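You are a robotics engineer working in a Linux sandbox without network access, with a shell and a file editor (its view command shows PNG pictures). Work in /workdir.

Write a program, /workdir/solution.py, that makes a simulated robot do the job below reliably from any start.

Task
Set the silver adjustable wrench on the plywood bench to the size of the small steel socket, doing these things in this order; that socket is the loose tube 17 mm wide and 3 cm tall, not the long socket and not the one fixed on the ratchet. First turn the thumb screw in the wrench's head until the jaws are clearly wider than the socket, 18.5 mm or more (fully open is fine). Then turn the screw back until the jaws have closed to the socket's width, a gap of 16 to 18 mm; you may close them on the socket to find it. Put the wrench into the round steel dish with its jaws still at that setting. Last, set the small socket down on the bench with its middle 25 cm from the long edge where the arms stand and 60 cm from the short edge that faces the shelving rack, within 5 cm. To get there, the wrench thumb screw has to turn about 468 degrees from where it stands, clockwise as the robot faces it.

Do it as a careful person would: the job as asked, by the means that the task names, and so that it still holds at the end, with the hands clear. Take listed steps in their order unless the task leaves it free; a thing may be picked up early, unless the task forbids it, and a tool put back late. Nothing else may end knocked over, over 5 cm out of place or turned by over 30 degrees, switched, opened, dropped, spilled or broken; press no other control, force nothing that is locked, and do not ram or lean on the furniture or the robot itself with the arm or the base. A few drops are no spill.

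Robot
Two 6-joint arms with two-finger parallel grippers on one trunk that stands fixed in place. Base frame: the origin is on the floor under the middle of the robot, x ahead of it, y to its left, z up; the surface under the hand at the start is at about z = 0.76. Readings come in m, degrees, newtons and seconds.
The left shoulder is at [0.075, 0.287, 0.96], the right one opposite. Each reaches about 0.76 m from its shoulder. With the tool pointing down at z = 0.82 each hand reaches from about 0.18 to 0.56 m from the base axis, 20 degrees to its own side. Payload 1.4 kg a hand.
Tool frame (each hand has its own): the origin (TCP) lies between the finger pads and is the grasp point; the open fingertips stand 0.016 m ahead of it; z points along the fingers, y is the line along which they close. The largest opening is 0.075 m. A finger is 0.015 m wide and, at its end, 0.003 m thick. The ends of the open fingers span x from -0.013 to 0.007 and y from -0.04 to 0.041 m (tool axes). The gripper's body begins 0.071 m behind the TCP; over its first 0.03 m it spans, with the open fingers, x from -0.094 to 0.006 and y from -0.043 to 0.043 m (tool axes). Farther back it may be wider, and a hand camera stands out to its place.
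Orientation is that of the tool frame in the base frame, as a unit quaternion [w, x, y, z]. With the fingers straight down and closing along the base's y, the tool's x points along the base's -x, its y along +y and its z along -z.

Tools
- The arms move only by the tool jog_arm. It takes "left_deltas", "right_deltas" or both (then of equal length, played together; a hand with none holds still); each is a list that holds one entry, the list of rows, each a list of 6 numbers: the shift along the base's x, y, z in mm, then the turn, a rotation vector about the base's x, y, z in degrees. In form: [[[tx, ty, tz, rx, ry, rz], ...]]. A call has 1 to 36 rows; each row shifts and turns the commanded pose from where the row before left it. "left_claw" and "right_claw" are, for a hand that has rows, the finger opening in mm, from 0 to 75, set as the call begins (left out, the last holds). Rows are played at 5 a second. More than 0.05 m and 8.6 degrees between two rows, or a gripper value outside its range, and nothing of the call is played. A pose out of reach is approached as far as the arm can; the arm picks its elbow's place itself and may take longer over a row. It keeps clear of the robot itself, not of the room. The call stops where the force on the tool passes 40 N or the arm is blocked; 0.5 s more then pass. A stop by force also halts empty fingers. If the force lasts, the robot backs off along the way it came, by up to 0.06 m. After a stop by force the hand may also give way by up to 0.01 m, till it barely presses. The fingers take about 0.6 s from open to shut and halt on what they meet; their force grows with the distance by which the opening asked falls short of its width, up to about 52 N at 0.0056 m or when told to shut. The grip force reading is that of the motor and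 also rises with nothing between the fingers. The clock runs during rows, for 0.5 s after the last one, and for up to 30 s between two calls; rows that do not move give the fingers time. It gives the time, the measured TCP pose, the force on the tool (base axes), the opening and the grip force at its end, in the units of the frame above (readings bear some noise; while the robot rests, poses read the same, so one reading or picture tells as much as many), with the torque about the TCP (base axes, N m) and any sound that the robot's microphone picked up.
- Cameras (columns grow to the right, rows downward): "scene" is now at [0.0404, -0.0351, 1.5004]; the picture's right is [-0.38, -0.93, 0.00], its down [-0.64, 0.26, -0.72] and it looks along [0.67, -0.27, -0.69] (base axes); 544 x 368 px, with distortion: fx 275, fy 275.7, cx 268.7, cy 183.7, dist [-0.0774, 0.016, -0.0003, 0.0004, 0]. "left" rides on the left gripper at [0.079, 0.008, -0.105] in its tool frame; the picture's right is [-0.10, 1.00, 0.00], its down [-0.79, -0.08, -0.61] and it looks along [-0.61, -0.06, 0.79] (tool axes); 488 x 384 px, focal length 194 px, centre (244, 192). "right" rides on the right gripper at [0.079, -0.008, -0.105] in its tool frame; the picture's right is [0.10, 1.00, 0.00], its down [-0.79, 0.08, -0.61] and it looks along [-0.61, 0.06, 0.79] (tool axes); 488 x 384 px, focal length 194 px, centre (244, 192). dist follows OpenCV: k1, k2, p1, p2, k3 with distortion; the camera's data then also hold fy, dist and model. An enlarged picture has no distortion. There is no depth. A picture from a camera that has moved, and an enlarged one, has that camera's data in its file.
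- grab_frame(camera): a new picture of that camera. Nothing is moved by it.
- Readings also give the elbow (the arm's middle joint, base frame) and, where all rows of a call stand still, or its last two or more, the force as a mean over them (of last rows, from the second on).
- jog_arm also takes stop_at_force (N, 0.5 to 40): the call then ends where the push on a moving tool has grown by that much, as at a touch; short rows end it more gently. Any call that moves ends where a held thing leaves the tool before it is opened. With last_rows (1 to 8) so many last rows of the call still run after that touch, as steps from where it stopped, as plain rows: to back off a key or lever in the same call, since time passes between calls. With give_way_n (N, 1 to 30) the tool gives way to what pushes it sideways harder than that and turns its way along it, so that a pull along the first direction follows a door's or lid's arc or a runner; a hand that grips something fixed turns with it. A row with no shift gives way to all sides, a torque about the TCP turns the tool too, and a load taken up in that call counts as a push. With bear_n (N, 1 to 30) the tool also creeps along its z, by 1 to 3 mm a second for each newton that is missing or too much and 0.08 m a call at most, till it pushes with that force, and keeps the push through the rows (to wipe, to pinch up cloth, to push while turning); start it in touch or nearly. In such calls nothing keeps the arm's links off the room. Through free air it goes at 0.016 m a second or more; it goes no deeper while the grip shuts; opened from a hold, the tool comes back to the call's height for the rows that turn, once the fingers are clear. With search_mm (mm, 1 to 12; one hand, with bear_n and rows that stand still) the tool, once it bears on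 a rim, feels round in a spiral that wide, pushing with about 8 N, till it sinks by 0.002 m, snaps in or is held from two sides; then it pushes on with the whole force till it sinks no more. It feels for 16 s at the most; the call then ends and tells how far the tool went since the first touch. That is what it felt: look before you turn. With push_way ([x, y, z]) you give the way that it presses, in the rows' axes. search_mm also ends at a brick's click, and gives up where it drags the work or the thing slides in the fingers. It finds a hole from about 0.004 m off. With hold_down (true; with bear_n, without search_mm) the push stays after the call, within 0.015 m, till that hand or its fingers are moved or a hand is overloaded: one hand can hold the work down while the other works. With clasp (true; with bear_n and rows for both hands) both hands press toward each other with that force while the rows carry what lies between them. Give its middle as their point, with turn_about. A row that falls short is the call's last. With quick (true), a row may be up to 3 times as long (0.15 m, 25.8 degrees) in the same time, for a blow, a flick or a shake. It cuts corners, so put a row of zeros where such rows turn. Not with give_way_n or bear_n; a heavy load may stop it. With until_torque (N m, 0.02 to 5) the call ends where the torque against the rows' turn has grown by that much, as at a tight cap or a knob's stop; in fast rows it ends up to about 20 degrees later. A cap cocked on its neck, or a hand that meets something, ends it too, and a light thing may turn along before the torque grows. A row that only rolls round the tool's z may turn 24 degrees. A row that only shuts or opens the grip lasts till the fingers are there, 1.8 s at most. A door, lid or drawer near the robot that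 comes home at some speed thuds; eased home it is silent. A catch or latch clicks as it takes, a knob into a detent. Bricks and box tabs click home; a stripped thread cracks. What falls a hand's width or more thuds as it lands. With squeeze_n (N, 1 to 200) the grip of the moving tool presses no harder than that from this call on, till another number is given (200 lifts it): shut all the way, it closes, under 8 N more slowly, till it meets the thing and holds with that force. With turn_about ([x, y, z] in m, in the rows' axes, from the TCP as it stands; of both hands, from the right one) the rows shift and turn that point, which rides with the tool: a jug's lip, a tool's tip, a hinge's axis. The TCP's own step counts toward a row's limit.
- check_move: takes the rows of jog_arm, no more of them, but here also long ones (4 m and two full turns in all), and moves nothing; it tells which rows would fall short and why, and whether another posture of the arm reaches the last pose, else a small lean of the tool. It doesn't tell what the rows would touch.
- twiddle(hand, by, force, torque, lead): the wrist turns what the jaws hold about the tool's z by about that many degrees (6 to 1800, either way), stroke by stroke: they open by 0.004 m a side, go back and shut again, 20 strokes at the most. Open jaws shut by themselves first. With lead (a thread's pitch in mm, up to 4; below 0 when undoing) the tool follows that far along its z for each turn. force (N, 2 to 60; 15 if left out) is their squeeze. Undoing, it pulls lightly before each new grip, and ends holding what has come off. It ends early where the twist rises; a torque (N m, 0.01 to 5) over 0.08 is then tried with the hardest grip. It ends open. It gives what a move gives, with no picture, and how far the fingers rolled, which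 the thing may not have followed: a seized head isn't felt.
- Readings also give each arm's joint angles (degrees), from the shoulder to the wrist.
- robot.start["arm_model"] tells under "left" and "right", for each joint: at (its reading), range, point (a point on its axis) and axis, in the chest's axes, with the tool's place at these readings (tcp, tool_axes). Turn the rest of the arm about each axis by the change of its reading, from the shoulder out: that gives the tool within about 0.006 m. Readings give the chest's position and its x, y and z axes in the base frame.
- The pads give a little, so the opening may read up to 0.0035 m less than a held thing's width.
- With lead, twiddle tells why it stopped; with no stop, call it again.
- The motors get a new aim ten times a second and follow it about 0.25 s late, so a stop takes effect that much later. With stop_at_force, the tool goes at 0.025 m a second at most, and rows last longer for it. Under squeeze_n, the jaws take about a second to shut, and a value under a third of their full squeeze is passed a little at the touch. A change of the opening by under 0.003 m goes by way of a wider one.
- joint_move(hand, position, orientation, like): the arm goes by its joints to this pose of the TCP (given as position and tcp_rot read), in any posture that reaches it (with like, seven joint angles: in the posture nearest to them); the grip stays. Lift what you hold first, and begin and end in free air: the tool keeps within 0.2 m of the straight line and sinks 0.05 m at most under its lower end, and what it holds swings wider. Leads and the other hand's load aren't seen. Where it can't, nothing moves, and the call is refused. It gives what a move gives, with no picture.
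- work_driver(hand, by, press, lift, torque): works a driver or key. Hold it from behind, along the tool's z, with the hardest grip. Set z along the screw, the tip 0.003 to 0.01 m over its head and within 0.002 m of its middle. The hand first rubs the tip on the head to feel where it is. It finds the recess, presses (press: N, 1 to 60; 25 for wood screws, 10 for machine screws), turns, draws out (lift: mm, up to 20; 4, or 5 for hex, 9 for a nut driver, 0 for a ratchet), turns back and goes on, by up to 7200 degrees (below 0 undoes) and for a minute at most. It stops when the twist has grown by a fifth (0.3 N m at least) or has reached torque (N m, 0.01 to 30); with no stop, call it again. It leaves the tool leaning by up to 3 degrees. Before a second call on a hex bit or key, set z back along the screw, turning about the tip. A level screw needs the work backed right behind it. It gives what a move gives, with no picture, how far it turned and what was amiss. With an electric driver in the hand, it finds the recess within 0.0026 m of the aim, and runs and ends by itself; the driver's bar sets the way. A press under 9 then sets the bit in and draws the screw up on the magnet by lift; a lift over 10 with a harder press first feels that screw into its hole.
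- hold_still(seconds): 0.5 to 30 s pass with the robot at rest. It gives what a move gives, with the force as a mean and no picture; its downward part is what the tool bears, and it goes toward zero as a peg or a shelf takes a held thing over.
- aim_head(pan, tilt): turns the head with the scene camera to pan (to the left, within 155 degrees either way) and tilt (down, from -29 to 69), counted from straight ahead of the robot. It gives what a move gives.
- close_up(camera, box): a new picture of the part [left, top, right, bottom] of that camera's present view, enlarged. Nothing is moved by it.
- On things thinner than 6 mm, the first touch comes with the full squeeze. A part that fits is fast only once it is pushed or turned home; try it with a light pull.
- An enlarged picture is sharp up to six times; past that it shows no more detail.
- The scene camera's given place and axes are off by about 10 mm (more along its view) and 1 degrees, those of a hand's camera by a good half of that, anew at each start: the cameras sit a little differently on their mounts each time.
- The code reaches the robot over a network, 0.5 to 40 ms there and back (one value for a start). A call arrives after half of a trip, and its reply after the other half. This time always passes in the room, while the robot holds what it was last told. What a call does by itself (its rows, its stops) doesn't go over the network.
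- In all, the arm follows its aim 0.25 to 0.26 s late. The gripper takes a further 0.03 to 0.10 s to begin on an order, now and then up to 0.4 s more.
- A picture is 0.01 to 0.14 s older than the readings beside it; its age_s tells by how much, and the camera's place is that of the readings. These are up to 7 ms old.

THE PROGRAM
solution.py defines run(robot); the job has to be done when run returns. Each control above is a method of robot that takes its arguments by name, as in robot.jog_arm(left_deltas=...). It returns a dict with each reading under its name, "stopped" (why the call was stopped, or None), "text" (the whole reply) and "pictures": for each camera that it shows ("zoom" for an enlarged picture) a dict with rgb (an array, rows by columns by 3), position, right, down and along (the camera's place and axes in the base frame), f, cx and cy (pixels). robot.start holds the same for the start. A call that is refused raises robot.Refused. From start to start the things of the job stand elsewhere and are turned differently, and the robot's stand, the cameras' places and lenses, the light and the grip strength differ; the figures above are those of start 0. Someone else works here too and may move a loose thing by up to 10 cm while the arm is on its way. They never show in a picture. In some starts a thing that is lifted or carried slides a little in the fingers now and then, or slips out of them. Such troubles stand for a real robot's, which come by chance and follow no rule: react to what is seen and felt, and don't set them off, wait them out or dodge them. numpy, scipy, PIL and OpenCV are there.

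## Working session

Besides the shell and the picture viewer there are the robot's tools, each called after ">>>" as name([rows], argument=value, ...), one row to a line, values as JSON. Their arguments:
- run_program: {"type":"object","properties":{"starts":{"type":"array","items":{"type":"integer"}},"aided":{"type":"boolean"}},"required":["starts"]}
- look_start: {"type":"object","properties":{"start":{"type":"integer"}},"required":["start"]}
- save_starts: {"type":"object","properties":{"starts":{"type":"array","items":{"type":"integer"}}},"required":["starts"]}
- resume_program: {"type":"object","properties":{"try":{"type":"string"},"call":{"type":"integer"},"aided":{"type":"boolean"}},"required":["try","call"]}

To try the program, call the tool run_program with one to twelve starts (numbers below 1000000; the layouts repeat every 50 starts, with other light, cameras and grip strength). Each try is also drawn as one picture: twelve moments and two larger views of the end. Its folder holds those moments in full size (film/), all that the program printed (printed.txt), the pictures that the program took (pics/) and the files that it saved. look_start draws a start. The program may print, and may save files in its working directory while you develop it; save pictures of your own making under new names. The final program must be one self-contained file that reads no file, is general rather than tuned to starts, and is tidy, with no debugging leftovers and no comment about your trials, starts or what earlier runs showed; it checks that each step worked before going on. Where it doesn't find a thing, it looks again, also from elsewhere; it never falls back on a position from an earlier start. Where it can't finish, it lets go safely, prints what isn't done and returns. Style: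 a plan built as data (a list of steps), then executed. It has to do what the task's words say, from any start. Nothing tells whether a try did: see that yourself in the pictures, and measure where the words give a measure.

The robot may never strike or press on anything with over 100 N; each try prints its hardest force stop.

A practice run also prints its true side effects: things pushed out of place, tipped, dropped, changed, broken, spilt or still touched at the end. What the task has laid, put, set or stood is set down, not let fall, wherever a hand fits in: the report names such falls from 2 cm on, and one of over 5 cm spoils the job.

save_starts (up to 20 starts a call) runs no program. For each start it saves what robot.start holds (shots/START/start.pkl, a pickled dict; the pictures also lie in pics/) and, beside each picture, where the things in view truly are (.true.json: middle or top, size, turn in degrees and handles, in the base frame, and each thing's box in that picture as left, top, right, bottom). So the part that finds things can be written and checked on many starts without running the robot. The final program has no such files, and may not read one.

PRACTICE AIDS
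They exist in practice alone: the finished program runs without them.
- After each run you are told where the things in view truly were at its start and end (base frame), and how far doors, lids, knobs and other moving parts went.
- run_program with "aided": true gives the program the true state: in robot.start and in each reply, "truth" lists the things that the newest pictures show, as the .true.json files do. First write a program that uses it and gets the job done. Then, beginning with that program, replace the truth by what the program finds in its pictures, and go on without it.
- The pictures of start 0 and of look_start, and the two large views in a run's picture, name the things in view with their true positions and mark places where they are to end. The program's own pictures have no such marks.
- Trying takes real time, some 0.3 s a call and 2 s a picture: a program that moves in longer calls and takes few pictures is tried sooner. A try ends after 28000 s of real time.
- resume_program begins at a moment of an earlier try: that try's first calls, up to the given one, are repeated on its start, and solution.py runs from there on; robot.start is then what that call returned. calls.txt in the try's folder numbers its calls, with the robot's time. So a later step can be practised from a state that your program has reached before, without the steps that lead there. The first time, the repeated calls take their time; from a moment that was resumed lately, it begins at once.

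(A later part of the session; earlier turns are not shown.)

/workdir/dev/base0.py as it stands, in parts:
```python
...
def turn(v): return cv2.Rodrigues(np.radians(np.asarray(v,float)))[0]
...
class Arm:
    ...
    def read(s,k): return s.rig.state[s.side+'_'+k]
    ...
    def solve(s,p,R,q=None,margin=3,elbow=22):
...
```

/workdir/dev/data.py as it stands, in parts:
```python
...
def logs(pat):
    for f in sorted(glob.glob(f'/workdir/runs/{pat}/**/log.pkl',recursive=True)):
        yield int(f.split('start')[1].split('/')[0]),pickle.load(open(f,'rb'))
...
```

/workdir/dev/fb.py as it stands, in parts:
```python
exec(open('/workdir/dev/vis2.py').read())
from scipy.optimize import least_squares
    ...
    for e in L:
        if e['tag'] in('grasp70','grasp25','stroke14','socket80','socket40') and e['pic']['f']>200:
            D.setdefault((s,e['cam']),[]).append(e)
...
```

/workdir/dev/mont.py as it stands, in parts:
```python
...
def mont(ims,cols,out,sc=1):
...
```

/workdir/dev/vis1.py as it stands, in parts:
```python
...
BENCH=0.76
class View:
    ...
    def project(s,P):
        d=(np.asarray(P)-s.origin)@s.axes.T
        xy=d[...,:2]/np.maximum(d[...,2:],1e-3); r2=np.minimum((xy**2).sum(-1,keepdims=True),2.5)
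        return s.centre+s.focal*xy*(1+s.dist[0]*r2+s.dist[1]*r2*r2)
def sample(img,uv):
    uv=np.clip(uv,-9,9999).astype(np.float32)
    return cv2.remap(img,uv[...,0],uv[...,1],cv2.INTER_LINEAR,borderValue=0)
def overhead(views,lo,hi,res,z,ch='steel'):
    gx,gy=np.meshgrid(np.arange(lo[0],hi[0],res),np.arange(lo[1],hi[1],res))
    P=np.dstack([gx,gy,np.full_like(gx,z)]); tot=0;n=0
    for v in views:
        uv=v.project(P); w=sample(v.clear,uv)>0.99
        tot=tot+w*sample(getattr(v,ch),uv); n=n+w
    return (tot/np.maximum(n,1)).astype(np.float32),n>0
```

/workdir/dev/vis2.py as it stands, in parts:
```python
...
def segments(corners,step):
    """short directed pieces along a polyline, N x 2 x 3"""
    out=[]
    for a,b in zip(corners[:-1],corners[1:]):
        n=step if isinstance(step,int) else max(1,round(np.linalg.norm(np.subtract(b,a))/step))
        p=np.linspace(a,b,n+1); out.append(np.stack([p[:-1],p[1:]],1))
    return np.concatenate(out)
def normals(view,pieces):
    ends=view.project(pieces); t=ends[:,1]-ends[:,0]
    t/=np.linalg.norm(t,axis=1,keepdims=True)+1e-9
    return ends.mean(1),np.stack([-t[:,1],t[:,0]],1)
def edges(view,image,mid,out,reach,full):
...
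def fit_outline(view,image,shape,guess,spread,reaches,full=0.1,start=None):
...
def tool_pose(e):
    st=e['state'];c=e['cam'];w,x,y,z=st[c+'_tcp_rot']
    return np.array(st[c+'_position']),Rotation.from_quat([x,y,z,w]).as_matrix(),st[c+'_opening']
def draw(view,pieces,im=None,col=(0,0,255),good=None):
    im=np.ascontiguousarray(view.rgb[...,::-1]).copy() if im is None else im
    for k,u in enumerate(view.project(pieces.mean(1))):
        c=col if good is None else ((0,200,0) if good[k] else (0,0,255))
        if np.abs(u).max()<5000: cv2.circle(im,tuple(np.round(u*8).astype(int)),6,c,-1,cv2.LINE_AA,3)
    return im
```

View /workdir/dev/m.png

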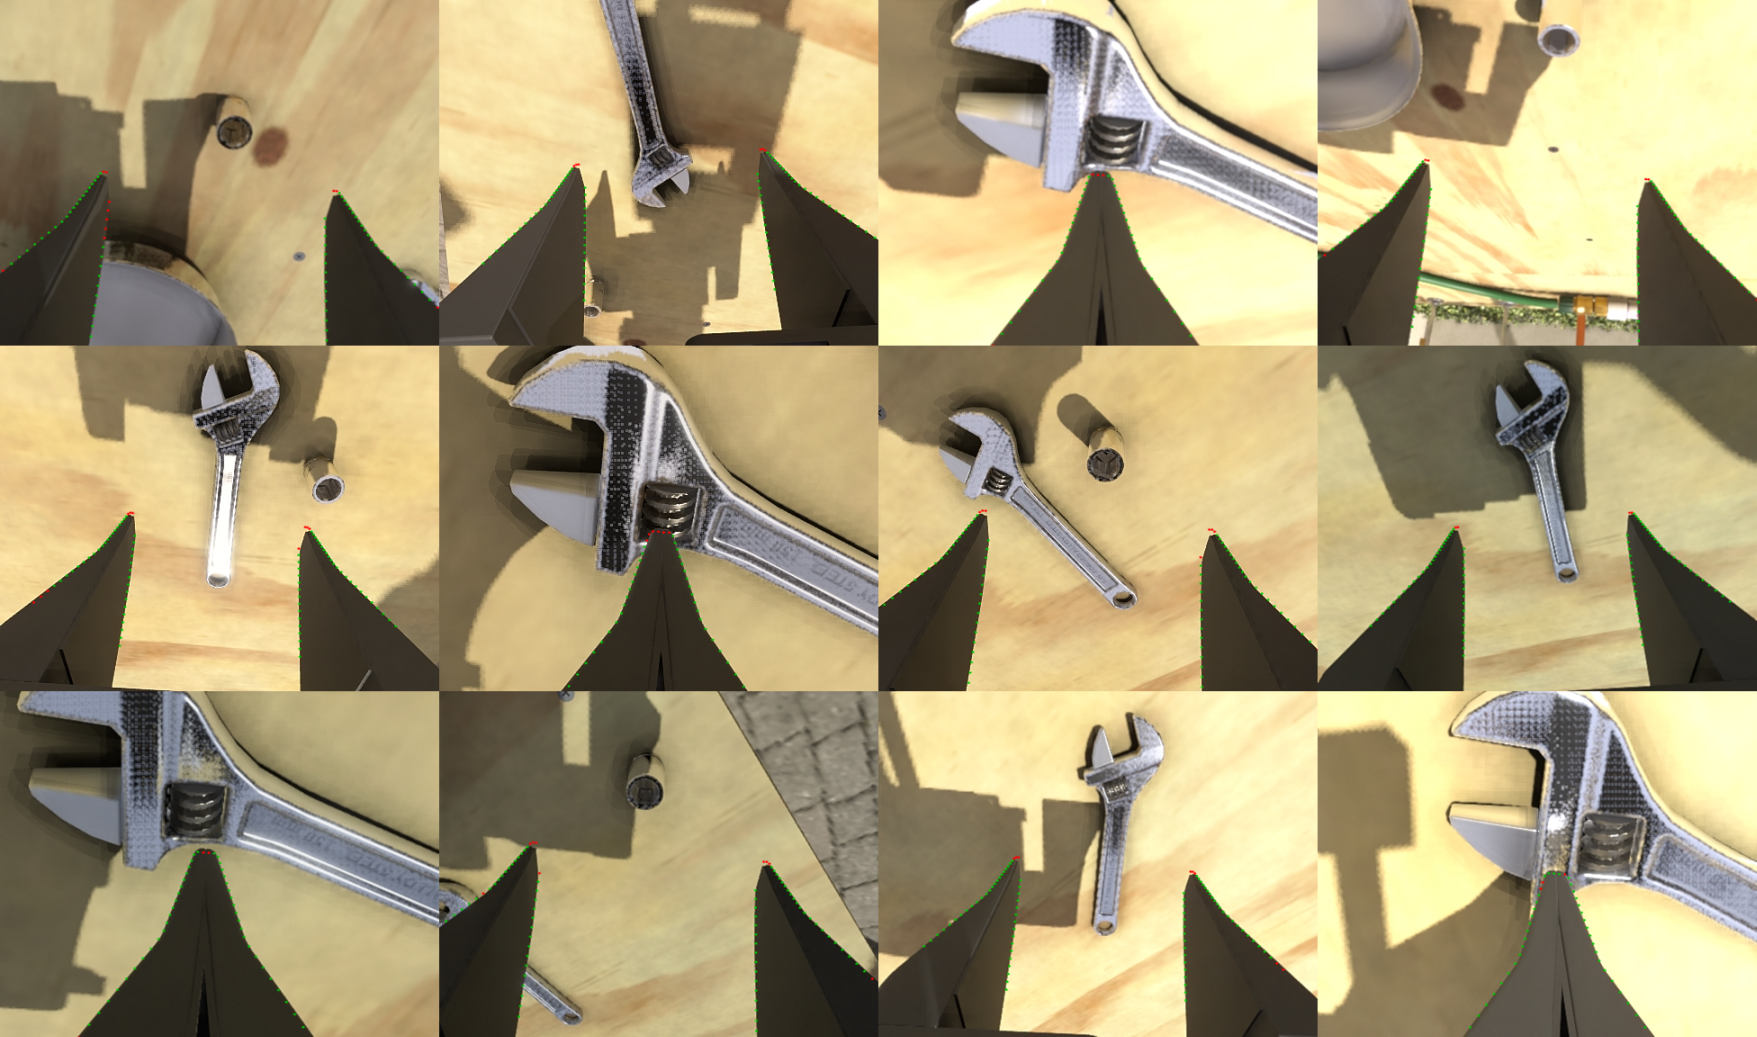

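```bash
cd /workdir && cat > dev/fb2.py <<'E'
exec(open('/workdir/dev/vis2.py').read())
from scipy.optimize import least_squares
S=np.array([2,6.5,-10,18.5,-4,-34,6,6.,6,16,0])
def finger_pieces(w,S):
    t,ky,kz,by,r0,r1,kx,bx,tx,tz,dw=S
    front=[(tx,0.3,tz),(tx,t,tz),(kx,ky,kz),(bx,by,-40)]
    line=([(r1,0,-25),(r0,0,tz)] if w>0.03 else [])
    out=[]
    for sg in (1,-1):
        parts=[segments(np.array(front[:2],float),2),segments(np.array(front[1:],float),12)]
        if line: parts.append(segments(np.array(line,float),16))
        P=np.concatenate(parts)/1000+[0,w/2,0]; P[...,1]*=sg
        out.append(P[:,::-sg])
    return np.concatenate(out)
E=[]
for s,L in logs('011*'):
    for e in L:
        if e['tag'] in('grasp70','grasp25','stroke14','socket80') and e['pic']['f']>200:
            if (s,e['cam'],e['tag']) in ((3,'right','socket80'),(3,'left','stroke14')): continue
            E.append(((s,e['cam']),View(e['pic'],0.8),*tool_pose(e),e['tag']))
keys=sorted({e[0] for e in E})
X={}
for n,(key,v,p,R,w,tag) in enumerate(E):
    sh=lambda x:(finger_pieces(w,S)-x)@R.T+p
    k=v.focal[0]/194
    mid,out=normals(v,sh(np.zeros(3)))
    g=np.arange(-16,16.1,1.)*k; sc=np.zeros((len(g),len(g)))
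    for i,dy in enumerate(g):
        uv=mid[None]+np.stack([g,g*0+dy],1)[:,None]
        sc[i]=np.clip(sample(v.light,uv+out*k)-sample(v.light,uv-out*k),-0.3,0.3).mean(1)
    i,j=np.unravel_index(sc.argmax(),sc.shape)
    x0=-(g[j]*v.axes[0]+g[i]*v.axes[1])*0.14/v.focal[0]@R
    X[n]=np.r_[fit_outline(v,-v.light,sh,[0,0,0],[0.006]*3,np.array([4,3,2,1.5,1.5])*k,0.3,start=x0)[0]*1000,0,0,0]
def place(P,c,p,R): return ((P-c[:3]/1000)@turn(c[3:]).T)@R.T+p
C=np.array([np.mean([X[n] for n,e in enumerate(E) if e[0]==k],0) for k in keys])
for it in range(3):
    O=[]
    for n,(key,v,p,R,w,tag) in enumerate(E):
        k=v.focal[0]/194
        mid,out=normals(v,place(finger_pieces(w,S),X[n] if it==0 else C[keys.index(key)],p,R))
        off,st,seen=edges(v,-np.exp(v.light/2)/10,mid,out,(3 if it==0 else 2)*k,0.15); O.append((mid+off[:,None]*out,out,st*seen/k))
    S0=np.array([2,6.5,-10,18.5,-4,-34,6,6.,6,16,0]);sg=np.array([2,2,5,5,5,10,3,3,.01,.01,1])
    def res(z):
        S=z[:11];C=z[11:].reshape(-1,6);r=[(S-S0)/sg*0.2,(C/[4,4,4,.5,.5,.5]).ravel()*0.2]
        F={}
        for (key,v,p,R,w,tag),(m,o,wt) in zip(E,O):
            r.append(((v.project(place(finger_pieces(w,S),C[keys.index(key)],p,R).mean(1))-m)*o).sum(1)*wt)
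        return np.concatenate(r)
    z=least_squares(res,np.r_[S,C.ravel()],loss='soft_l1',f_scale=0.2,max_nfev=8).x
    S=z[:11];C=z[11:].reshape(-1,6);print(S.round(2),np.median(np.abs(res(z))),C.mean(0).round(2),C.std(0).round(2))
pickle.dump((S,dict(zip(keys,C))),open('/workdir/dev/fing.pkl','wb'))
for (key,v,p,R,w,tag) in E:
    k=v.focal[0]/194
    sh=lambda x:(finger_pieces(w,S)-x)@R.T+p
    x,good,seen,res_,st=fit_outline(v,-np.exp(v.light/2)/10,sh,[0,0,0],[0.006]*3,np.array([4,3,2,1.5,1.5])*k,0.15,start=C[keys.index(key)][:3]/1000)
    print(key,tag,(v.axes@R@(x*1000-C[keys.index(key)][:3])).round(2),good.sum(),seen.sum())
E
time python3 dev/fb2.py
```

```text
[  2.32   5.7  -14.56  16.39  -5.36 -34.45   8.78   8.59   6.04  14.94  -0.  ] 0.22951954261203034 [-0.34 -0.43 -0.95 -0.22 -0.06 -0.42] [2.97 2.54 4.49 0.48 0.29 0.84]
[  1.95   5.94 -14.65  16.41  -7.55 -35.01   8.29   8.54   6.39  14.35  -0.  ] 0.16734219042050902 [-0.89 -0.44 -0.21 -0.23  0.2  -0.37] [3.06 2.54 4.75 0.5  0.34 0.9 ]
[  1.64   6.08 -11.85  17.5   -9.59 -37.65   7.28   7.85   6.27  16.02   0.  ] 0.15538571028110615 [-1.76 -0.42  2.69 -0.23  0.22 -0.4 ] [3.07 2.54 4.78 0.5  0.33 0.89]
(0, 'right') socket80 [ 0.06 -0.06  0.03] 67 70
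(1, 'left') grasp70 [-0.11 -0.03  0.27] 83 83
(1, 'left') grasp25 [ 0.22 -0.32 -0.39] 83 83
(1, 'right') stroke14 [ 0.15 -0.08  2.96] 43 43
(1, 'right') stroke14 [ 0.17 -0.21  2.  ] 52 52
(1, 'right') socket80 [-0.71 -0.36  0.81] 76 77
(104, 'right') grasp70 [-0.36 -0.45  0.91] 77 84
(104, 'right') grasp25 [-0.63 -0.95  0.82] 76 84
(104, 'right') stroke14 [0.13 0.38 0.23] 37 41
(104, 'right') stroke14 [0.52 0.02 0.85] 47 52
(104, 'right') socket80 [-0.23 -0.14  0.71] 70 72
(107, 'left') grasp70 [-0.28 -0.02  0.15] 84 84
(107, 'left') grasp25 [-0.11  0.02 -0.21] 84 84
(107, 'right') stroke14 [ 0.03  0.16 -0.26] 45 45
(107, 'right') stroke14 [ 0.02  0.14 -1.18] 52 52
(107, 'right') socket80 [-0.29 -0.24  0.48] 74 74
(110, 'right') grasp70 [-0.61 -0.03  0.09] 84 84
(110, 'right') grasp25 [-0.67  0.16  0.36] 84 84
(110, 'right') stroke14 [ 0.12  0.16 -0.03] 40 41
(110, 'right') stroke14 [ 0.11  0.2  -1.58] 52 52
(110, 'right') socket80 [-0.34  0.01  0.49] 70 75
(113, 'right') grasp70 [ 0.13  0.1  -0.35] 84 84
(113, 'right') grasp25 [ 0.33  0.12 -0.34] 81 84
(113, 'right') stroke14 [ 0.08 -0.4   1.59] 44 47
(113, 'right') stroke14 [ 0.05 -0.49  1.11] 46 52
(113, 'right') socket80 [-0.26 -0.14 -0.46] 78 78
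(122, 'left') grasp70 [-0.02  0.06 -0.9 ] 79 84
(122, 'left') grasp25 [ 0.09  0.42 -0.96] 80 84
(122, 'left') stroke14 [ 0.14 -0.58 -7.72] 36 39
(122, 'left') stroke14 [ 0.3  -0.92 -8.11] 50 52
(122, 'right') socket80 [ 0.23 -0.1   0.06] 69 72
(126, 'right') grasp70 [-0.31 -0.02  0.51] 81 84
(126, 'right') grasp25 [ 0.48 -0.57  0.24] 81 84
(126, 'right') stroke14 [ 0.18  0.48 -3.17] 38 43
(126, 'right') stroke14 [ 0.22  0.32 -4.61] 44 52
(126, 'right') socket80 [0.07 0.02 0.32] 67 70
(131, 'right') grasp70 [-0.27  0.18 -0.32] 78 83
(131, 'right') grasp25 [-0.51  0.01 -0.44] 79 83
(131, 'right') stroke14 [ 0.3   0.49 -6.34] 39 39
(131, 'right') stroke14 [ 0.32  0.31 -6.9 ] 52 52
(131, 'right') socket80 [-0.1   0.12 -0.31] 64 65
(135, 'left') grasp70 [ 0.3  -0.12  0.2 ] 84 84
(135, 'left') grasp25 [-0.09  0.1  -0.06] 84 84
(135, 'right') stroke14 [-0.33 -0.31 -6.75] 31 39
(135, 'right') stroke14 [-0.3  -0.52 -6.34] 42 52
(135, 'right') socket80 [ 0.07 -0.22 -0.57] 65 65
(2, 'left') grasp70 [-1.87 -0.45  0.09] 84 84
(2, 'left') grasp25 [-1.73 -0.43 -0.31] 82 84
(2, 'left') stroke14 [ 0.66 -0.53  2.26] 45 49
(2, 'left') stroke14 [ 0.69 -0.42  0.48] 45 52
(2, 'right') socket80 [ 0.23  0.11 -0.12] 62 68
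(3, 'left') grasp70 [ 0.02 -0.14  0.17] 84 84
(3, 'left') grasp25 [-0.04  0.17 -0.32] 83 84
real	0m31.712s
user	0m33.278s
sys	0m0.356s
```

```bash
cd /workdir && cat > dev/vis3.py <<'E'
exec(open('/workdir/dev/vis2.py').read())
FRONT=np.array([(6.3,0,16),(6.3,1.8,16),(7.3,6.1,-11.9),(7.9,17.5,-40),(8,24,-55)])/1000
REAR=np.array([(-60,0,-58),(-37.6,0,-25),(-9.6,0,16)])/1000
def hide_fingers(v,p,R,w,margin=0.0012):
    for sg in (1,-1):
        for part in (np.r_[REAR,FRONT[:3]],np.r_[REAR[:1],FRONT[2:]]):
            P=(part+[0,w/2,0])*[1,sg,1]
            cv2.fillConvexPoly(v.clear,cv2.convexHull(v.project(P@R.T+p).round().astype(np.int32)),0)
    body=np.array([(8,-150,-55),(8,150,-55),(-94,150,-68),(-94,-150,-68)])/1000
    body=np.array([(8,-45,-60),(8,45,-60),(-94,45,-71),(-94,-45,-71)])/1000
    cv2.fillConvexPoly(v.clear,cv2.convexHull(v.project(body@R.T+p).round().astype(np.int32)),0)
    k=int(margin*v.focal[0]/0.13)*2+1
    v.clear=cv2.erode(v.clear,np.ones((k,k),np.uint8))
O=np.array([9.3,-4.3,0])
BODY=np.array([(-10,-35.5,8.5),(-9,-21,10.5),(-7,-18.7,11),(24.5,-18,11),(25,-12.5,11),(19.5,-9,9),(17.3,-2,9),(17.7,7,9),(20.5,15,8.7),(36.5,52,8),(53.5,91,7),(53.5,97,7),(49.5,102,7),(43,102.7,7),(38,99,7),(20,50,8),(5.5,12,8.7),(2,5.5,9),(-5,-0.5,9),(-13,-5.5,9),(-17,-10,10),(-19.5,-17,11),(-19,-24,10),(-16,-30,9.3),(-11.5,-35.5,8.5)])-O
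JAW=np.array([(7,-19,10),(7,-35.5,8),(8.5,-35.5,8),(13,-31,8.6),(17,-24.5,9.4),(18.7,-19,10)])-O-[15.65,0,0]
def oriented(P): return P
def wrench_pieces(gap,BODY,JAW,step=1.5):
    a=segments(np.r_[BODY,BODY[:1]],step); b=segments(JAW+[gap*1000,0,0],step/2)
    return np.concatenate([a,b])/1000
def placed(P,x): return P@(turn([x[4],x[5],0])@turn([0,0,x[3]])).T+x[:3]
def match(views,polys,centre,reach,yaws,res,z,hole=None):
    allp=np.concatenate(polys)[:,:2]; lo=allp.min(0)-0.006; n=np.ceil((allp.max(0)+0.006-lo)/res).astype(int)
    T=np.zeros((n[1],n[0]),np.uint8)
    cv2.fillPoly(T,[((p[:,:2]-lo)/res*16).round().astype(np.int32) for p in polys],255,cv2.LINE_AA,4)
    T=cv2.GaussianBlur(T.astype(np.float32)/255,(0,0),0.7)
    half=reach+np.linalg.norm(allp,axis=1).max()+0.01
    m,ok=overhead(views,centre[:2]-half,centre[:2]+half,res,z)
    if not ok.any(): return 0,None
    m=np.where(ok,m-np.median(m[ok]),0).clip(0,0.3).astype(np.float32)
    best=(0,None)
    size=n+int(2*reach/res)
    for yaw in yaws:
        Q=turn([0,0,yaw])[:2,:2]
        A=np.c_[Q,(half+Q@(lo-reach))/res]
        w=cv2.warpAffine(m,A,tuple(int(k) for k in size),flags=cv2.WARP_INVERSE_MAP|cv2.INTER_LINEAR)
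        sc=cv2.matchTemplate(w,T-T.mean(),cv2.TM_CCORR)/((T-T.mean())**2).sum()
        _,s,_,at=cv2.minMaxLoc(sc)
        if s>best[0]: best=(s,np.r_[centre[:2]+Q@(np.array(at)*res-reach),BENCH,yaw,0,0])
    return best
def true_wrench(e):
    t={t['name']:t for t in e['truth']}.get('adjustable wrench')
    if t is None: return None
    return np.r_[(np.array(t['centre'])+turn([0,0,t['yaw']])@[0.039,0.001,0])[:2],BENCH,t['yaw']+115,0,0]
def hand_view(e,C,key,blur=1.0):
    v=View(e['pic'],blur);p,R,w=tool_pose(e)
    c=C[key];Q=R@turn(c[3:])@R.T
    # camera moved so that the fingers sit where the tool frame says
    v.origin=p+Q.T@(v.origin-p)+R@c[:3]/1000; v.axes=v.axes@Q
    hide_fingers(v,p,R,w); return v
E
cat > dev/w1.py <<'E'
exec(open('/workdir/dev/vis3.py').read())
import time
S,C=pickle.load(open('/workdir/dev/fing.pkl','rb'))
ims=[];OUT=[]
for s,L in logs('011*'):
    for n,e in enumerate(L):
        if e['tag'] not in('grasp70','grasp25','stroke14') or e['pic']['f']<200: continue
        key=(s,e['cam'])
        if key not in C: continue
        v=hand_view(e,C,key);tr=true_wrench(e)
        if tr is None: print('no truth',s,e['tag']);continue
        t0=time.time()
        sc,x=match([v],[BODY/1000,(JAW+[15.65,0,0])/1000],tr,0.04,tr[3]+np.arange(-20,21,2.5),0.001,0.769)
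        k=v.focal[0]/np.linalg.norm(v.origin-x[:3])*0.001
        sh=lambda x:placed(wrench_pieces(x[6],BODY,JAW),x)
        y,good,seen,res,st=fit_outline(v,v.steel,sh,np.r_[x,0.016],[.01,.01,.008,8,4,4,.002],np.array([4,4,3,3,2,2,1.5,1.5,1,1])*k,0.12)
        print(s,e['tag'],e['cam'],round(sc,2),round(k,1),((y[:3]-tr[:3])*1000).round(1),(y[3:6]-tr[3:6]).round(1),round(y[6]*1000,2),good.sum(),seen.sum(),round(time.time()-t0,2))
        OUT.append((s,n,y))
        if e['tag']==sys.argv[1]: ims.append(lab(draw(v,sh(y)[seen],good=good[seen]),s))
mont(ims[::int(sys.argv[2])],4,'/workdir/dev/m.png',0.9)
pickle.dump(OUT,open('/workdir/dev/wposes.pkl','wb'))
E
python3 dev/w1.py stroke14 2
```

```text
1 grasp70 left 0.23 1.7 [-6.5 -4.7  9.8] [ 3.6 -1.2 -2. ] 14.79 150 233 0.11
1 grasp25 left 0.22 2.1 [-5.2 -3.6  4.3] [ 3.5 -2.5 -2.6] 15.24 148 239 0.1
1 stroke14 right 0.17 5.3 [-2.9  3.1  2. ] [-4.3  4.5  0.1] 16.14 140 185 0.1
1 stroke14 right 0.26 2.2 [-2.8  1.2  3.1] [-5.1  1.5  0.8] 16.85 221 274 0.1
104 grasp70 right 0.27 1.9 [-3.2 -1.4 10.1] [-3.5 -2.1  3.1] 14.52 222 284 0.11
104 grasp25 right 0.26 2.4 [-2.4 -2.4  7.3] [-3.4 -1.6  0.3] 14.36 223 284 0.11
104 stroke14 right 0.17 5.3 [-2.3  0.8  2.1] [-4.  -1.1 -0.7] 15.75 146 182 0.1
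104 stroke14 right 0.27 2.2 [-3.1  0.3  3.9] [-4.1 -0.8  0.9] 15.58 232 271 0.1
107 grasp70 left 0.25 1.8 [2.6 2.5 9.3] [ 3.3 -4.4  0.7] 14.48 223 284 0.12
107 grasp25 left 0.25 2.3 [4.3 2.7 5.7] [ 3.1 -4.   2.7] 14.39 226 284 0.13
107 stroke14 right 0.17 5.5 [-1.5 -3.8 -1.6] [-1.6 -1.6  1. ] 15.76 149 177 0.13
107 stroke14 right 0.26 2.3 [-3.7 -4.4  1. ] [-2.3 -2.   2.5] 15.9 233 277 0.1
110 grasp70 right 0.27 1.8 [ 2.8  9.4 15. ] [-2.2 -2.1  1.4] 13.26 228 284 0.13
110 grasp25 right 0.26 2.3 [-1.2  7.7  8.7] [-1.6 -4.1  2.6] 12.97 199 284 0.14
110 stroke14 right 0.13 5.3 [-0.7 10.7  1.1] [-3.2  0.4 -1.3] 15.75 125 149 0.14
110 stroke14 right 0.23 2.2 [-1.  11.2  1.6] [-3.3  1.4 -1.1] 16.16 236 267 0.14
113 grasp70 right 0.28 1.8 [ 2.7 14.9 11.6] [ 0.3 -2.3 -0.8] 14.43 208 284 0.15
113 grasp25 right 0.28 2.3 [ 1.  14.1  6. ] [ 0.3 -0.2 -2.5] 14.73 189 284 0.13
113 stroke14 right 0.13 5.1 [ 0.3 11.9  1.7] [-0.5  1.  -4.9] 15.65 124 155 0.13
113 stroke14 right 0.25 2.1 [-1.6  9.6  6. ] [-1.2 -1.6 -2.1] 15.22 213 256 0.14
122 grasp70 left 0.25 1.7 [-2.8  3.   9.6] [-3.5  2.9 -2.7] 14.66 194 240 0.14
122 grasp25 left 0.24 2.1 [-0.8  1.1  3.3] [-3.  -0.7 -2.4] 14.99 197 247 0.14
122 stroke14 left 0.16 5.6 [ 0.3 -0.4 -0.8] [-3.7  1.9 -3.3] 15.43 138 175 0.14
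122 stroke14 left 0.27 2.4 [-0.4 -1.6  2.2] [-3.9  1.7 -3.8] 14.85 223 270 0.14
126 grasp70 right 0.28 1.9 [ 4.7 -1.5 11.9] [ 1.7 -1.5  2.5] 13.82 213 281 0.13
126 grasp25 right 0.28 2.4 [4.3 0.8 5.2] [ 1.4 -1.7 -0.2] 14.79 184 284 0.14
126 stroke14 right 0.16 5.4 [2.  3.1 1. ] [ 1.1 -2.4 -0.8] 15.74 143 165 0.14
126 stroke14 right 0.26 2.3 [1.8 3.3 1.1] [ 0.6 -1.5 -0.3] 16.33 243 271 0.14
131 grasp70 right 0.14 2.4 [-2.5 -5.2  3.4] [-2.  -3.7  2.5] 16.0 133 152 0.14
131 grasp25 right 0.22 3.1 [-0.8 -2.1 -2.1] [-2.6 -2.1  1.1] 15.64 187 264 0.13
131 stroke14 right 0.15 6.0 [-0.8 -4.3 -1.4] [-0.2  0.2  1.4] 17.0 126 168 0.14
131 stroke14 right 0.24 2.6 [ 1.1 -4.5 -3. ] [-2.5 -2.5  1.3] 16.89 230 284 0.14
135 grasp70 left 0.28 1.8 [-0.3 -8.4  9.4] [-0.1 -2.4  1.3] 14.28 205 280 0.14
135 grasp25 left 0.26 2.3 [-0.6 -6.6  2.5] [ 0.2 -1.1 -0.8] 14.96 202 284 0.14
135 stroke14 right 0.16 5.6 [2.  3.2 2.1] [-4.6 -0.7 -0.4] 15.94 138 171 0.14
135 stroke14 right 0.27 2.4 [1.8 3.7 2.3] [-5.1  0.5  0. ] 16.44 229 272 0.14
2 grasp70 left 0.21 1.7 [-6.5  7.7 -0.6] [-4.9 -2.9  1.8] 15.3 193 228 0.14
2 grasp25 left 0.21 2.1 [-2.7  6.6 -3.8] [-5.2 -5.   1.8] 16.0 184 234 0.13
2 stroke14 left 0.14 5.1 [-0.2  5.1 -1.5] [-5.5 -2.1 -0.4] 16.13 140 164 0.13
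2 stroke14 left 0.24 2.2 [-2.3  3.8  2.1] [-5.8 -3.5  3. ] 16.38 218 263 0.14
3 grasp70 left 0.27 1.8 [ -1.5 -12.9  18.8] [-3.2 -8.4  0.5] 14.54 203 272 0.14
3 grasp25 left 0.26 2.4 [ -2.1 -10.   11.7] [-3.1 -5.2  2. ] 13.95 202 282 0.14
3 stroke14 left 0.18 5.3 [  1.8 -10.8   2. ] [-4.1 -5.9 -1.6] 16.21 167 194 0.13
3 stroke14 left 0.25 2.2 [-0.1 -9.3  4.3] [-4.4 -4.2  0. ] 16.35 214 274 0.13
```

View /workdir/dev/m.png

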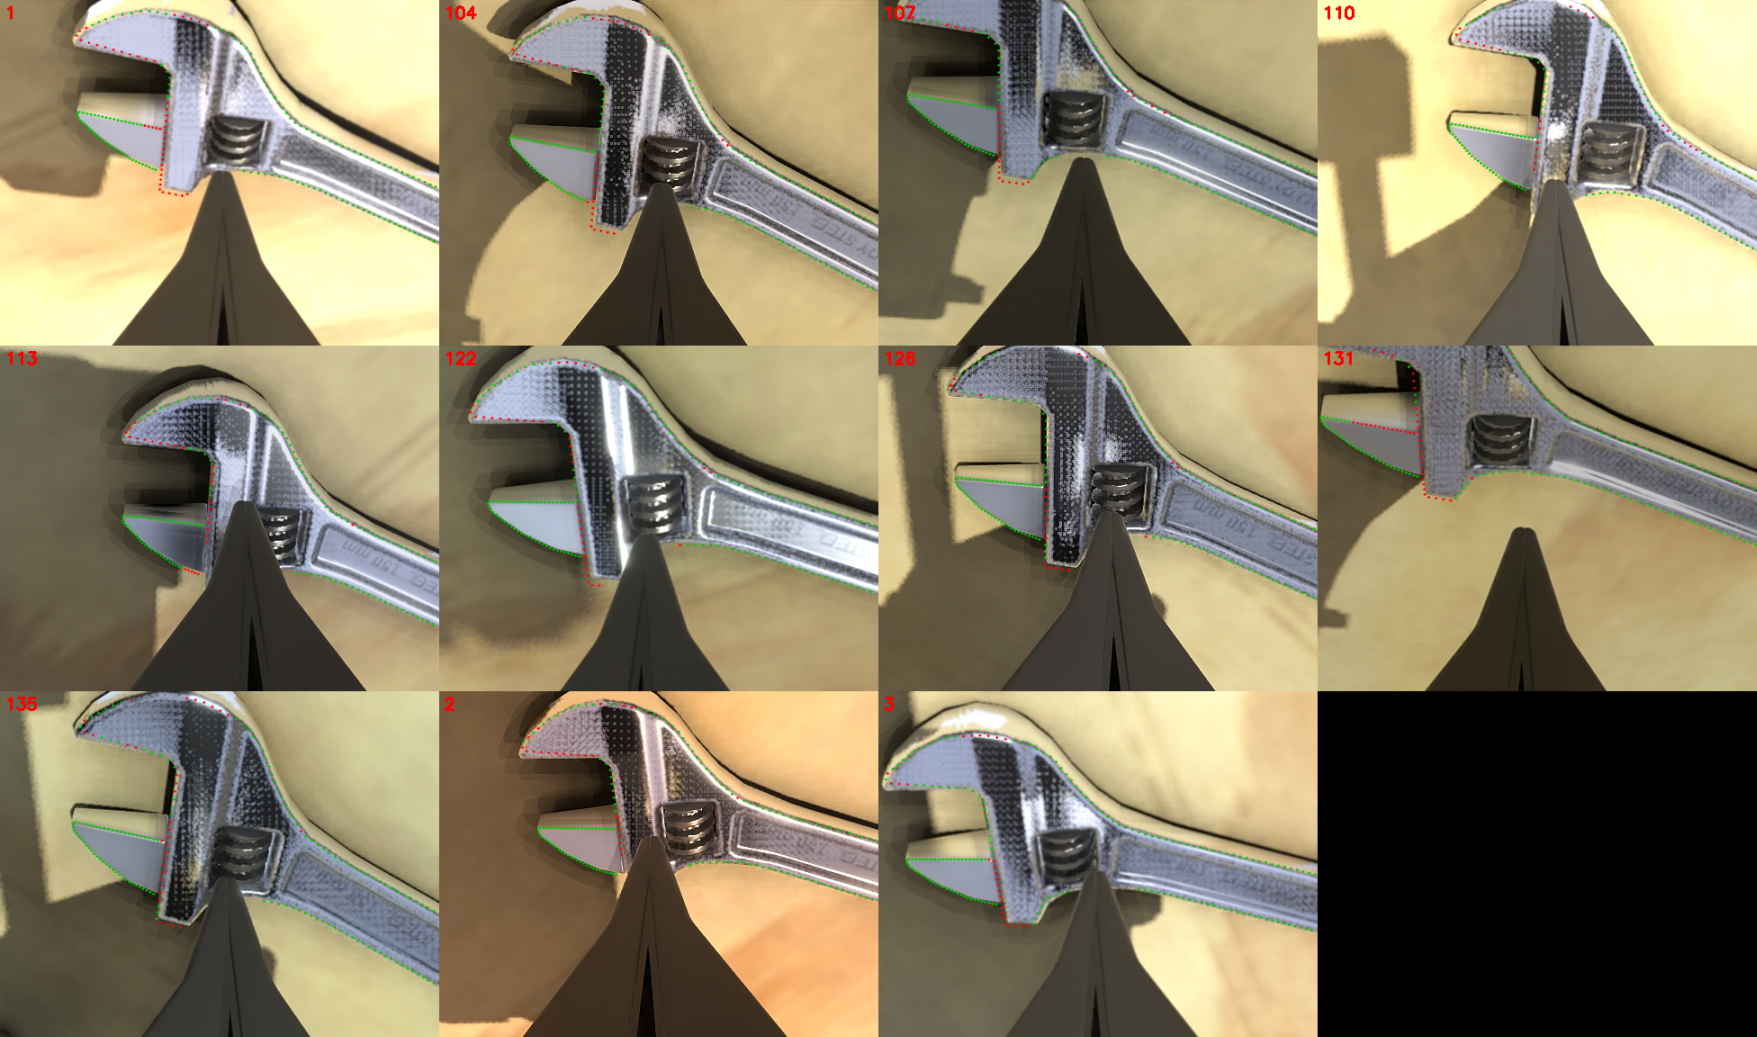

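```bash
cd /workdir && cat > dev/w2.py <<'E'
exec(open('/workdir/dev/vis3.py').read())
S,C=pickle.load(open('/workdir/dev/fing.pkl','rb'))
P0={(s,n):y for s,n,y in pickle.load(open('/workdir/dev/wposes.pkl','rb'))}
BODY=np.array([(-9.5,-35.8,8.5),(-8.6,-21,10.5),(-6.5,-18.5,11),(23.5,-17.6,11),(24,-12.5,11),(20,-9,9.5),(18,-5,9),(17.2,0,9),(17.7,7,9),(20.5,15,8.7),(36.5,52,8),(53.5,91,7),(53.5,97,7),(49.5,102,7),(43,102.7,7),(38,99,7),(20,50,8),(7.5,17,8.7),(4.6,10,8.8),(1,4.7,9),(-5,-0.5,9),(-13,-5.5,9),(-17,-10,10),(-19.3,-15,11),(-19.7,-20,10.5),(-18.6,-25,10),(-16,-30,9.3),(-11.5,-35.5,8.5)])-O
JAW=np.array([(7,-19,10),(7,-35.5,8),(8.5,-35.5,8),(13,-31,8.6),(17,-24.5,9.4),(18.7,-19,10)])-O-[15.65,0,0]
V0=np.r_[BODY,JAW];nb=len(BODY)
# weights: each piece end as a mix of vertices
def mix(V):
    W=[]
    I=np.eye(len(V))
    for idx,step in ((list(range(nb))+[0],1.5),(list(range(nb,len(V))),1.0)):
        for a,b in zip(idx[:-1],idx[1:]):
            if idx[0]==0 and a==2: 
                t=np.linspace(0,0.42,9); W.append((1-t)[:,None]*I[a]+t[:,None]*I[b]); t=np.linspace(0.9,1,3)
            else: t=np.linspace(0,1,max(1,round(np.linalg.norm(V[a]-V[b])/step))+1)
            W.append((1-t)[:,None]*I[a]+t[:,None]*I[b])
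    return np.concatenate([np.stack([w[:-1],w[1:]],1) for w in W])
W=mix(V0);isjaw=np.r_[np.zeros(nb),np.ones(len(JAW))]
def pieces(V,gap): return W@(V/1000+isjaw[:,None]*[gap,0,0])
E=[]
for s,L in logs('011*'):
    for n,e in enumerate(L):
        if (s,n) in P0:
            v=hand_view(e,C,(s,e['cam']));y=P0[s,n].copy();y[6]=0.01565
            g=y.copy();g[2]=0.762;g[4:6]=0
            E.append([v,y,g,np.array([.01,.01,.006,8,3,3,1e-6]),e['tag']+str(int(v.focal[0]>600))])
        elif e['tag']=='tile':
            tr=true_wrench(e)
            if tr is None: continue
            v=View(e['pic']);u=v.project(tr[:3])
            if not(90<u[0]<450 and 70<u[1]<300): continue
            sc,x=match([v],[BODY/1000,(JAW+[15.65,0,0])/1000],tr,0.05,tr[3]+np.arange(-6,7,2.),0.001,0.769)
            if sc>0.15: E.append([v,np.r_[x,0.01565],np.r_[x,0.01565],np.array([.02,.02,.008,8,1,1,1e-6]),'tile'])
print(len(E),sum(e[4]=='tile' for e in E))
V=V0.copy();bias=0.
for it in range(8):
    nV=V.size+1
    H=np.zeros((nV,nV));b=np.zeros(nV);allr=[]
    for e in E:
        v,y,g,sp,tag=e
        k=v.focal[0]/np.linalg.norm(v.origin-y[:3])*0.001
        sh=lambda x:placed(pieces(V,x[6]),x)
        r=max(1.5*k,2.5)
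        if it==0: y=e[1]=fit_outline(v,v.steel,sh,g,sp,[2*r,2*r,r,r],0.12,start=y)[0]
        mid,out=normals(v,sh(y));off,st,seen=edges(v,v.steel,mid,out,r,0.12)
        blurpx=1.0*(tag!='stroke141')
        off=off-bias*blurpx
        Jp=np.stack([((v.project(sh(y+d*sp).mean(1))-mid)*out).sum(1)/0.01 for d in np.eye(7)*0.01],1)
        Pm=pieces(V,y[6]).mean(1)
        G=np.stack([((v.project(placed(Pm+d,y))-mid)*out).sum(1)/0.01 for d in np.eye(3)*1e-5],1)
        Js=np.c_[(W.mean(1)[:,:,None]*G[:,None,:]).reshape(len(mid),-1),np.full(len(mid),blurpx)]
        sig=max(0.35*k,0.7)*(2 if it<2 else 1)
        w=st**2/(1+(off/sig)**2)**2/sig**2*0.3
        A=Jp.T@(w[:,None]*Jp)+np.eye(7);B=Jp.T@(w[:,None]*Js);bp=Jp.T@(w*off)-(y-g)/sp
        Ai=np.linalg.inv(A)
        H+=Js.T@(w[:,None]*Js)-B.T@Ai@B;b+=Js.T@(w*off)-B.T@Ai@bp
        e[5:]=[Ai,B,bp];allr.append(np.abs(off[st>0.5])/k)
    pr=np.r_[np.tile([1/1.0**2,1/1.0**2,1/0.5**2],len(V)),1]
    d=np.linalg.solve(H+np.diag(pr),b-pr*np.r_[(V-V0).ravel(),bias])
    V=V+d[:-1].reshape(-1,3);bias+=d[-1]
    for e in E:
        Ai,B,bp=e[5:];e[1]=e[1]+Ai@(bp-B@d)*e[3]
    print(it,np.median(np.concatenate(allr)).round(3),round(bias,2),np.abs(d).max().round(2))
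print(np.c_[V,V-V0].round(1))
for t in ('tile','grasp700','grasp250','stroke140','stroke141'):
    Y=np.array([e[1] for e in E if e[4]==t]);print(t,len(Y),((Y[:,2].mean()-0.76)*1000).round(1),(Y[:,2].std()*1000).round(1))
pickle.dump((V,nb),open('/workdir/dev/wmodel.pkl','wb'))
ims=[]
for e in E:
    if e[4]=='stroke141':
        v,y=e[:2];ims.append(draw(v,placed(pieces(V,y[6]),y)))
        im=ims[-1]
        for P in ([-0.006,0,0.01],[0.006,0,0.01],[0,0,0.01]): cv2.circle(im,tuple(v.project(placed(np.array(P),y)).round().astype(int)),2,(0,255,0),-1)
mont(ims[:6],3,'/workdir/dev/m.png',1.3)
E
time python3 dev/w2.py
```

```text
65 21
0 0.276 0.49 0.9Traceback (most recent call last):
  File "/workdir/dev/w2.py", line 40, in <module>
    v,y,g,sp,tag=e
    ^^^^^^^^^^^^
ValueError: too many values to unpack (expected 5)

real	0m2.334s
user	0m2.894s
sys	0m0.336s
```

View /workdir/dev/m.png

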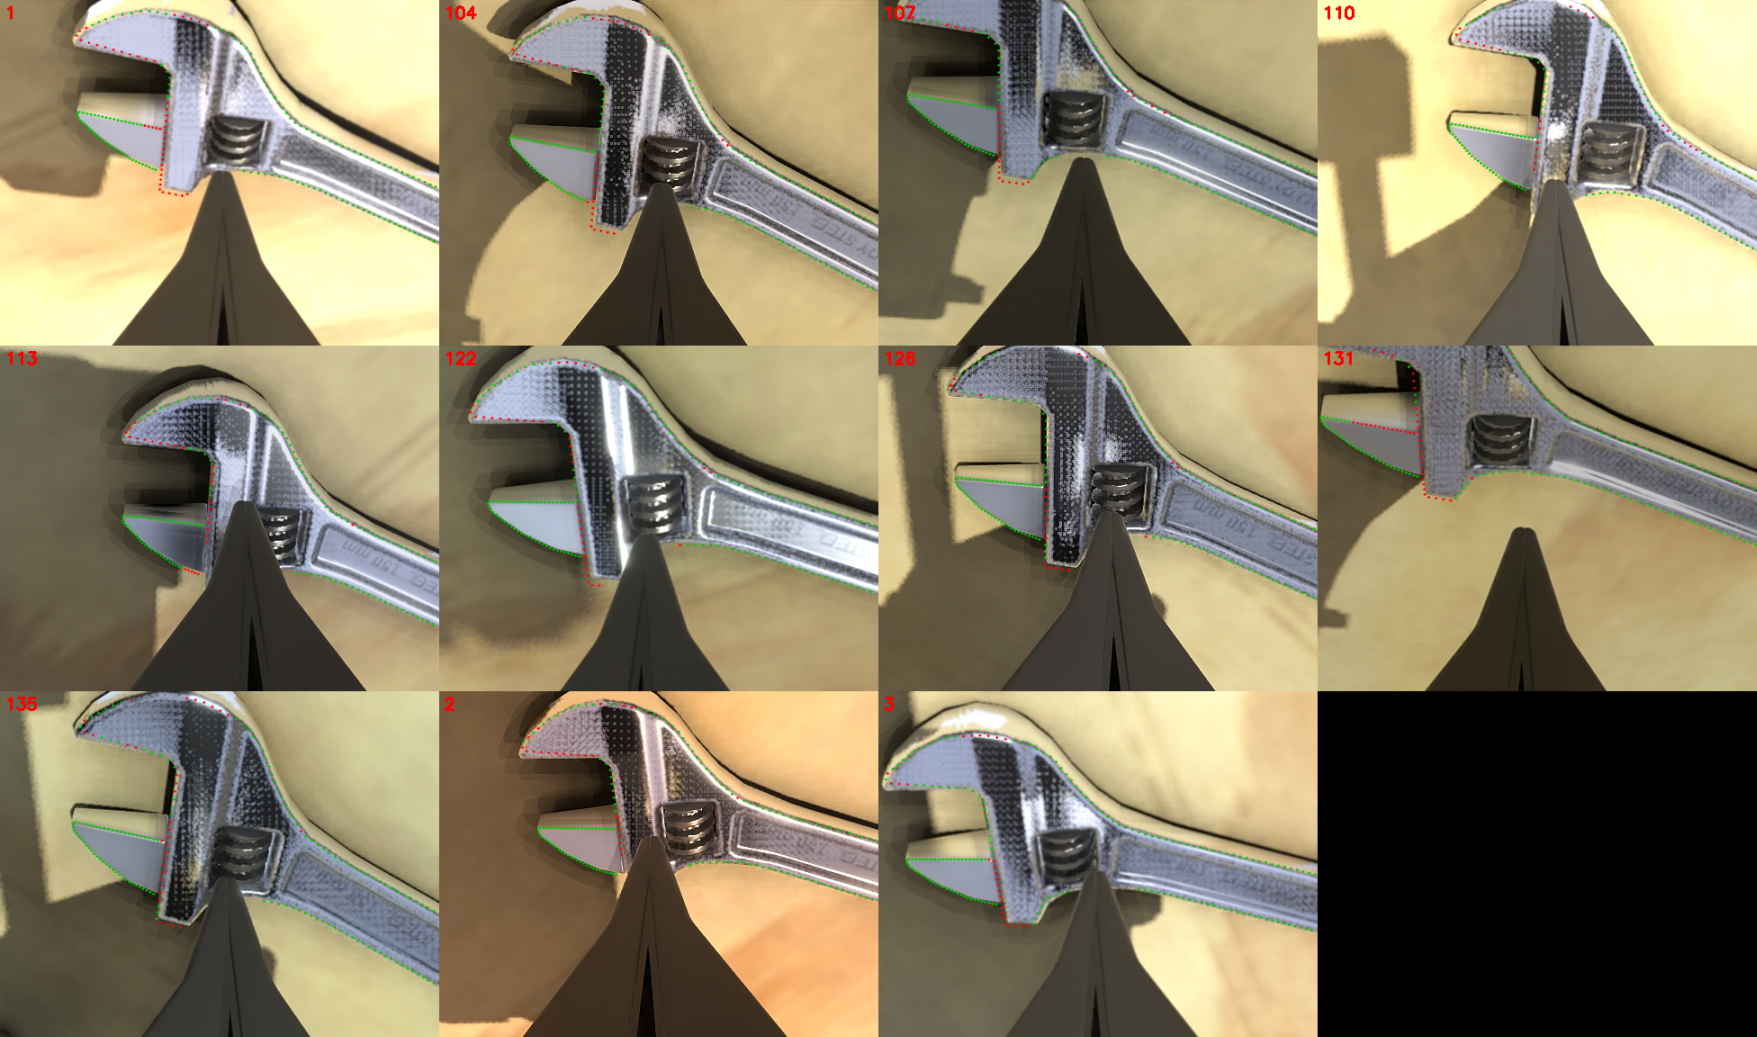

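```bash
cd /workdir && sed -i 's/        v,y,g,sp,tag=e$/        v,y,g,sp,tag=e[:5]/; s/for it in range(8)/for it in range(14)/' dev/w2.py && time python3 dev/w2.py
```

```text
65 21
0 0.276 0.49 0.9
1 0.189 0.55 0.36
2 0.18 0.52 0.25
3 0.166 0.52 0.14
4 0.161 0.51 0.07
5 0.159 0.51 0.04
6 0.158 0.51 0.04
7 0.157 0.51 0.04
8 0.156 0.51 0.03
9 0.156 0.51 0.02
10 0.156 0.51 0.01
11 0.155 0.51 0.01
12 0.156 0.51 0.01
13 0.156 0.51 0.02
[[-17.9 -31.7   8.1   0.9  -0.2  -0.4]
 [-18.2 -16.8  10.6  -0.3  -0.1   0.1]
 [-16.4 -14.7  11.3  -0.6  -0.5   0.3]
 [ 14.3 -13.2  10.6   0.1   0.1  -0.4]
 [ 14.7  -8.   10.8  -0.    0.2  -0.2]
 [ 10.7  -5.3   9.4   0.   -0.6  -0.1]
 [  8.6  -0.8   8.8  -0.1  -0.1  -0.2]
 [  7.9   4.2   8.6   0.   -0.1  -0.4]
 [  9.2  11.7   8.1   0.8   0.4  -0.9]
 [ 11.9  18.6   7.5   0.7  -0.7  -1.2]
 [ 27.3  56.3   7.3   0.1   0.   -0.7]
 [ 44.   96.6   7.1  -0.2   1.3   0.1]
 [ 44.4 101.4   7.6   0.2   0.1   0.6]
 [ 40.4 106.7   7.3   0.2   0.4   0.3]
 [ 34.1 107.5   7.1   0.4   0.5   0.1]
 [ 29.  103.8   7.3   0.3   0.5   0.3]
 [ 11.2  54.6   7.9   0.5   0.3  -0.1]
 [ -2.1  21.4   8.4  -0.3   0.1  -0.3]
 [ -5.3  14.3   8.9  -0.6   0.    0.1]
 [ -8.3   9.2   9.   -0.    0.2   0. ]
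 [-14.2   3.6   9.    0.1  -0.2  -0. ]
 [-23.1  -2.3   8.9  -0.8  -1.1  -0.1]
 [-25.9  -5.3   9.5   0.4   0.4  -0.5]
 [-29.1 -10.2  10.9  -0.5   0.5  -0.1]
 [-29.8 -15.   10.6  -0.8   0.7   0.1]
 [-28.7 -20.4  10.1  -0.8   0.3   0.1]
 [-25.8 -25.8   9.5  -0.5  -0.1   0.2]
 [-20.5 -31.4   8.6   0.3  -0.2   0.1]
 [-18.6 -15.4  11.1  -0.6  -0.7   1.1]
 [-18.  -31.7   8.6  -0.   -0.5   0.6]
 [-15.6 -31.5   8.3   0.8  -0.3   0.3]
 [-11.4 -26.6   9.    0.6   0.1   0.4]
 [ -7.8 -20.2   9.8   0.1  -0.    0.4]
 [ -6.5 -14.8  10.3  -0.3  -0.1   0.3]]
tile 21 3.3 9.4
grasp700 11 1.4 3.9
grasp250 11 -0.6 2.7
stroke140 11 0.6 2.2
stroke141 11 0.6 1.6
real	0m4.516s
user	0m6.936s
sys	0m0.343s
```

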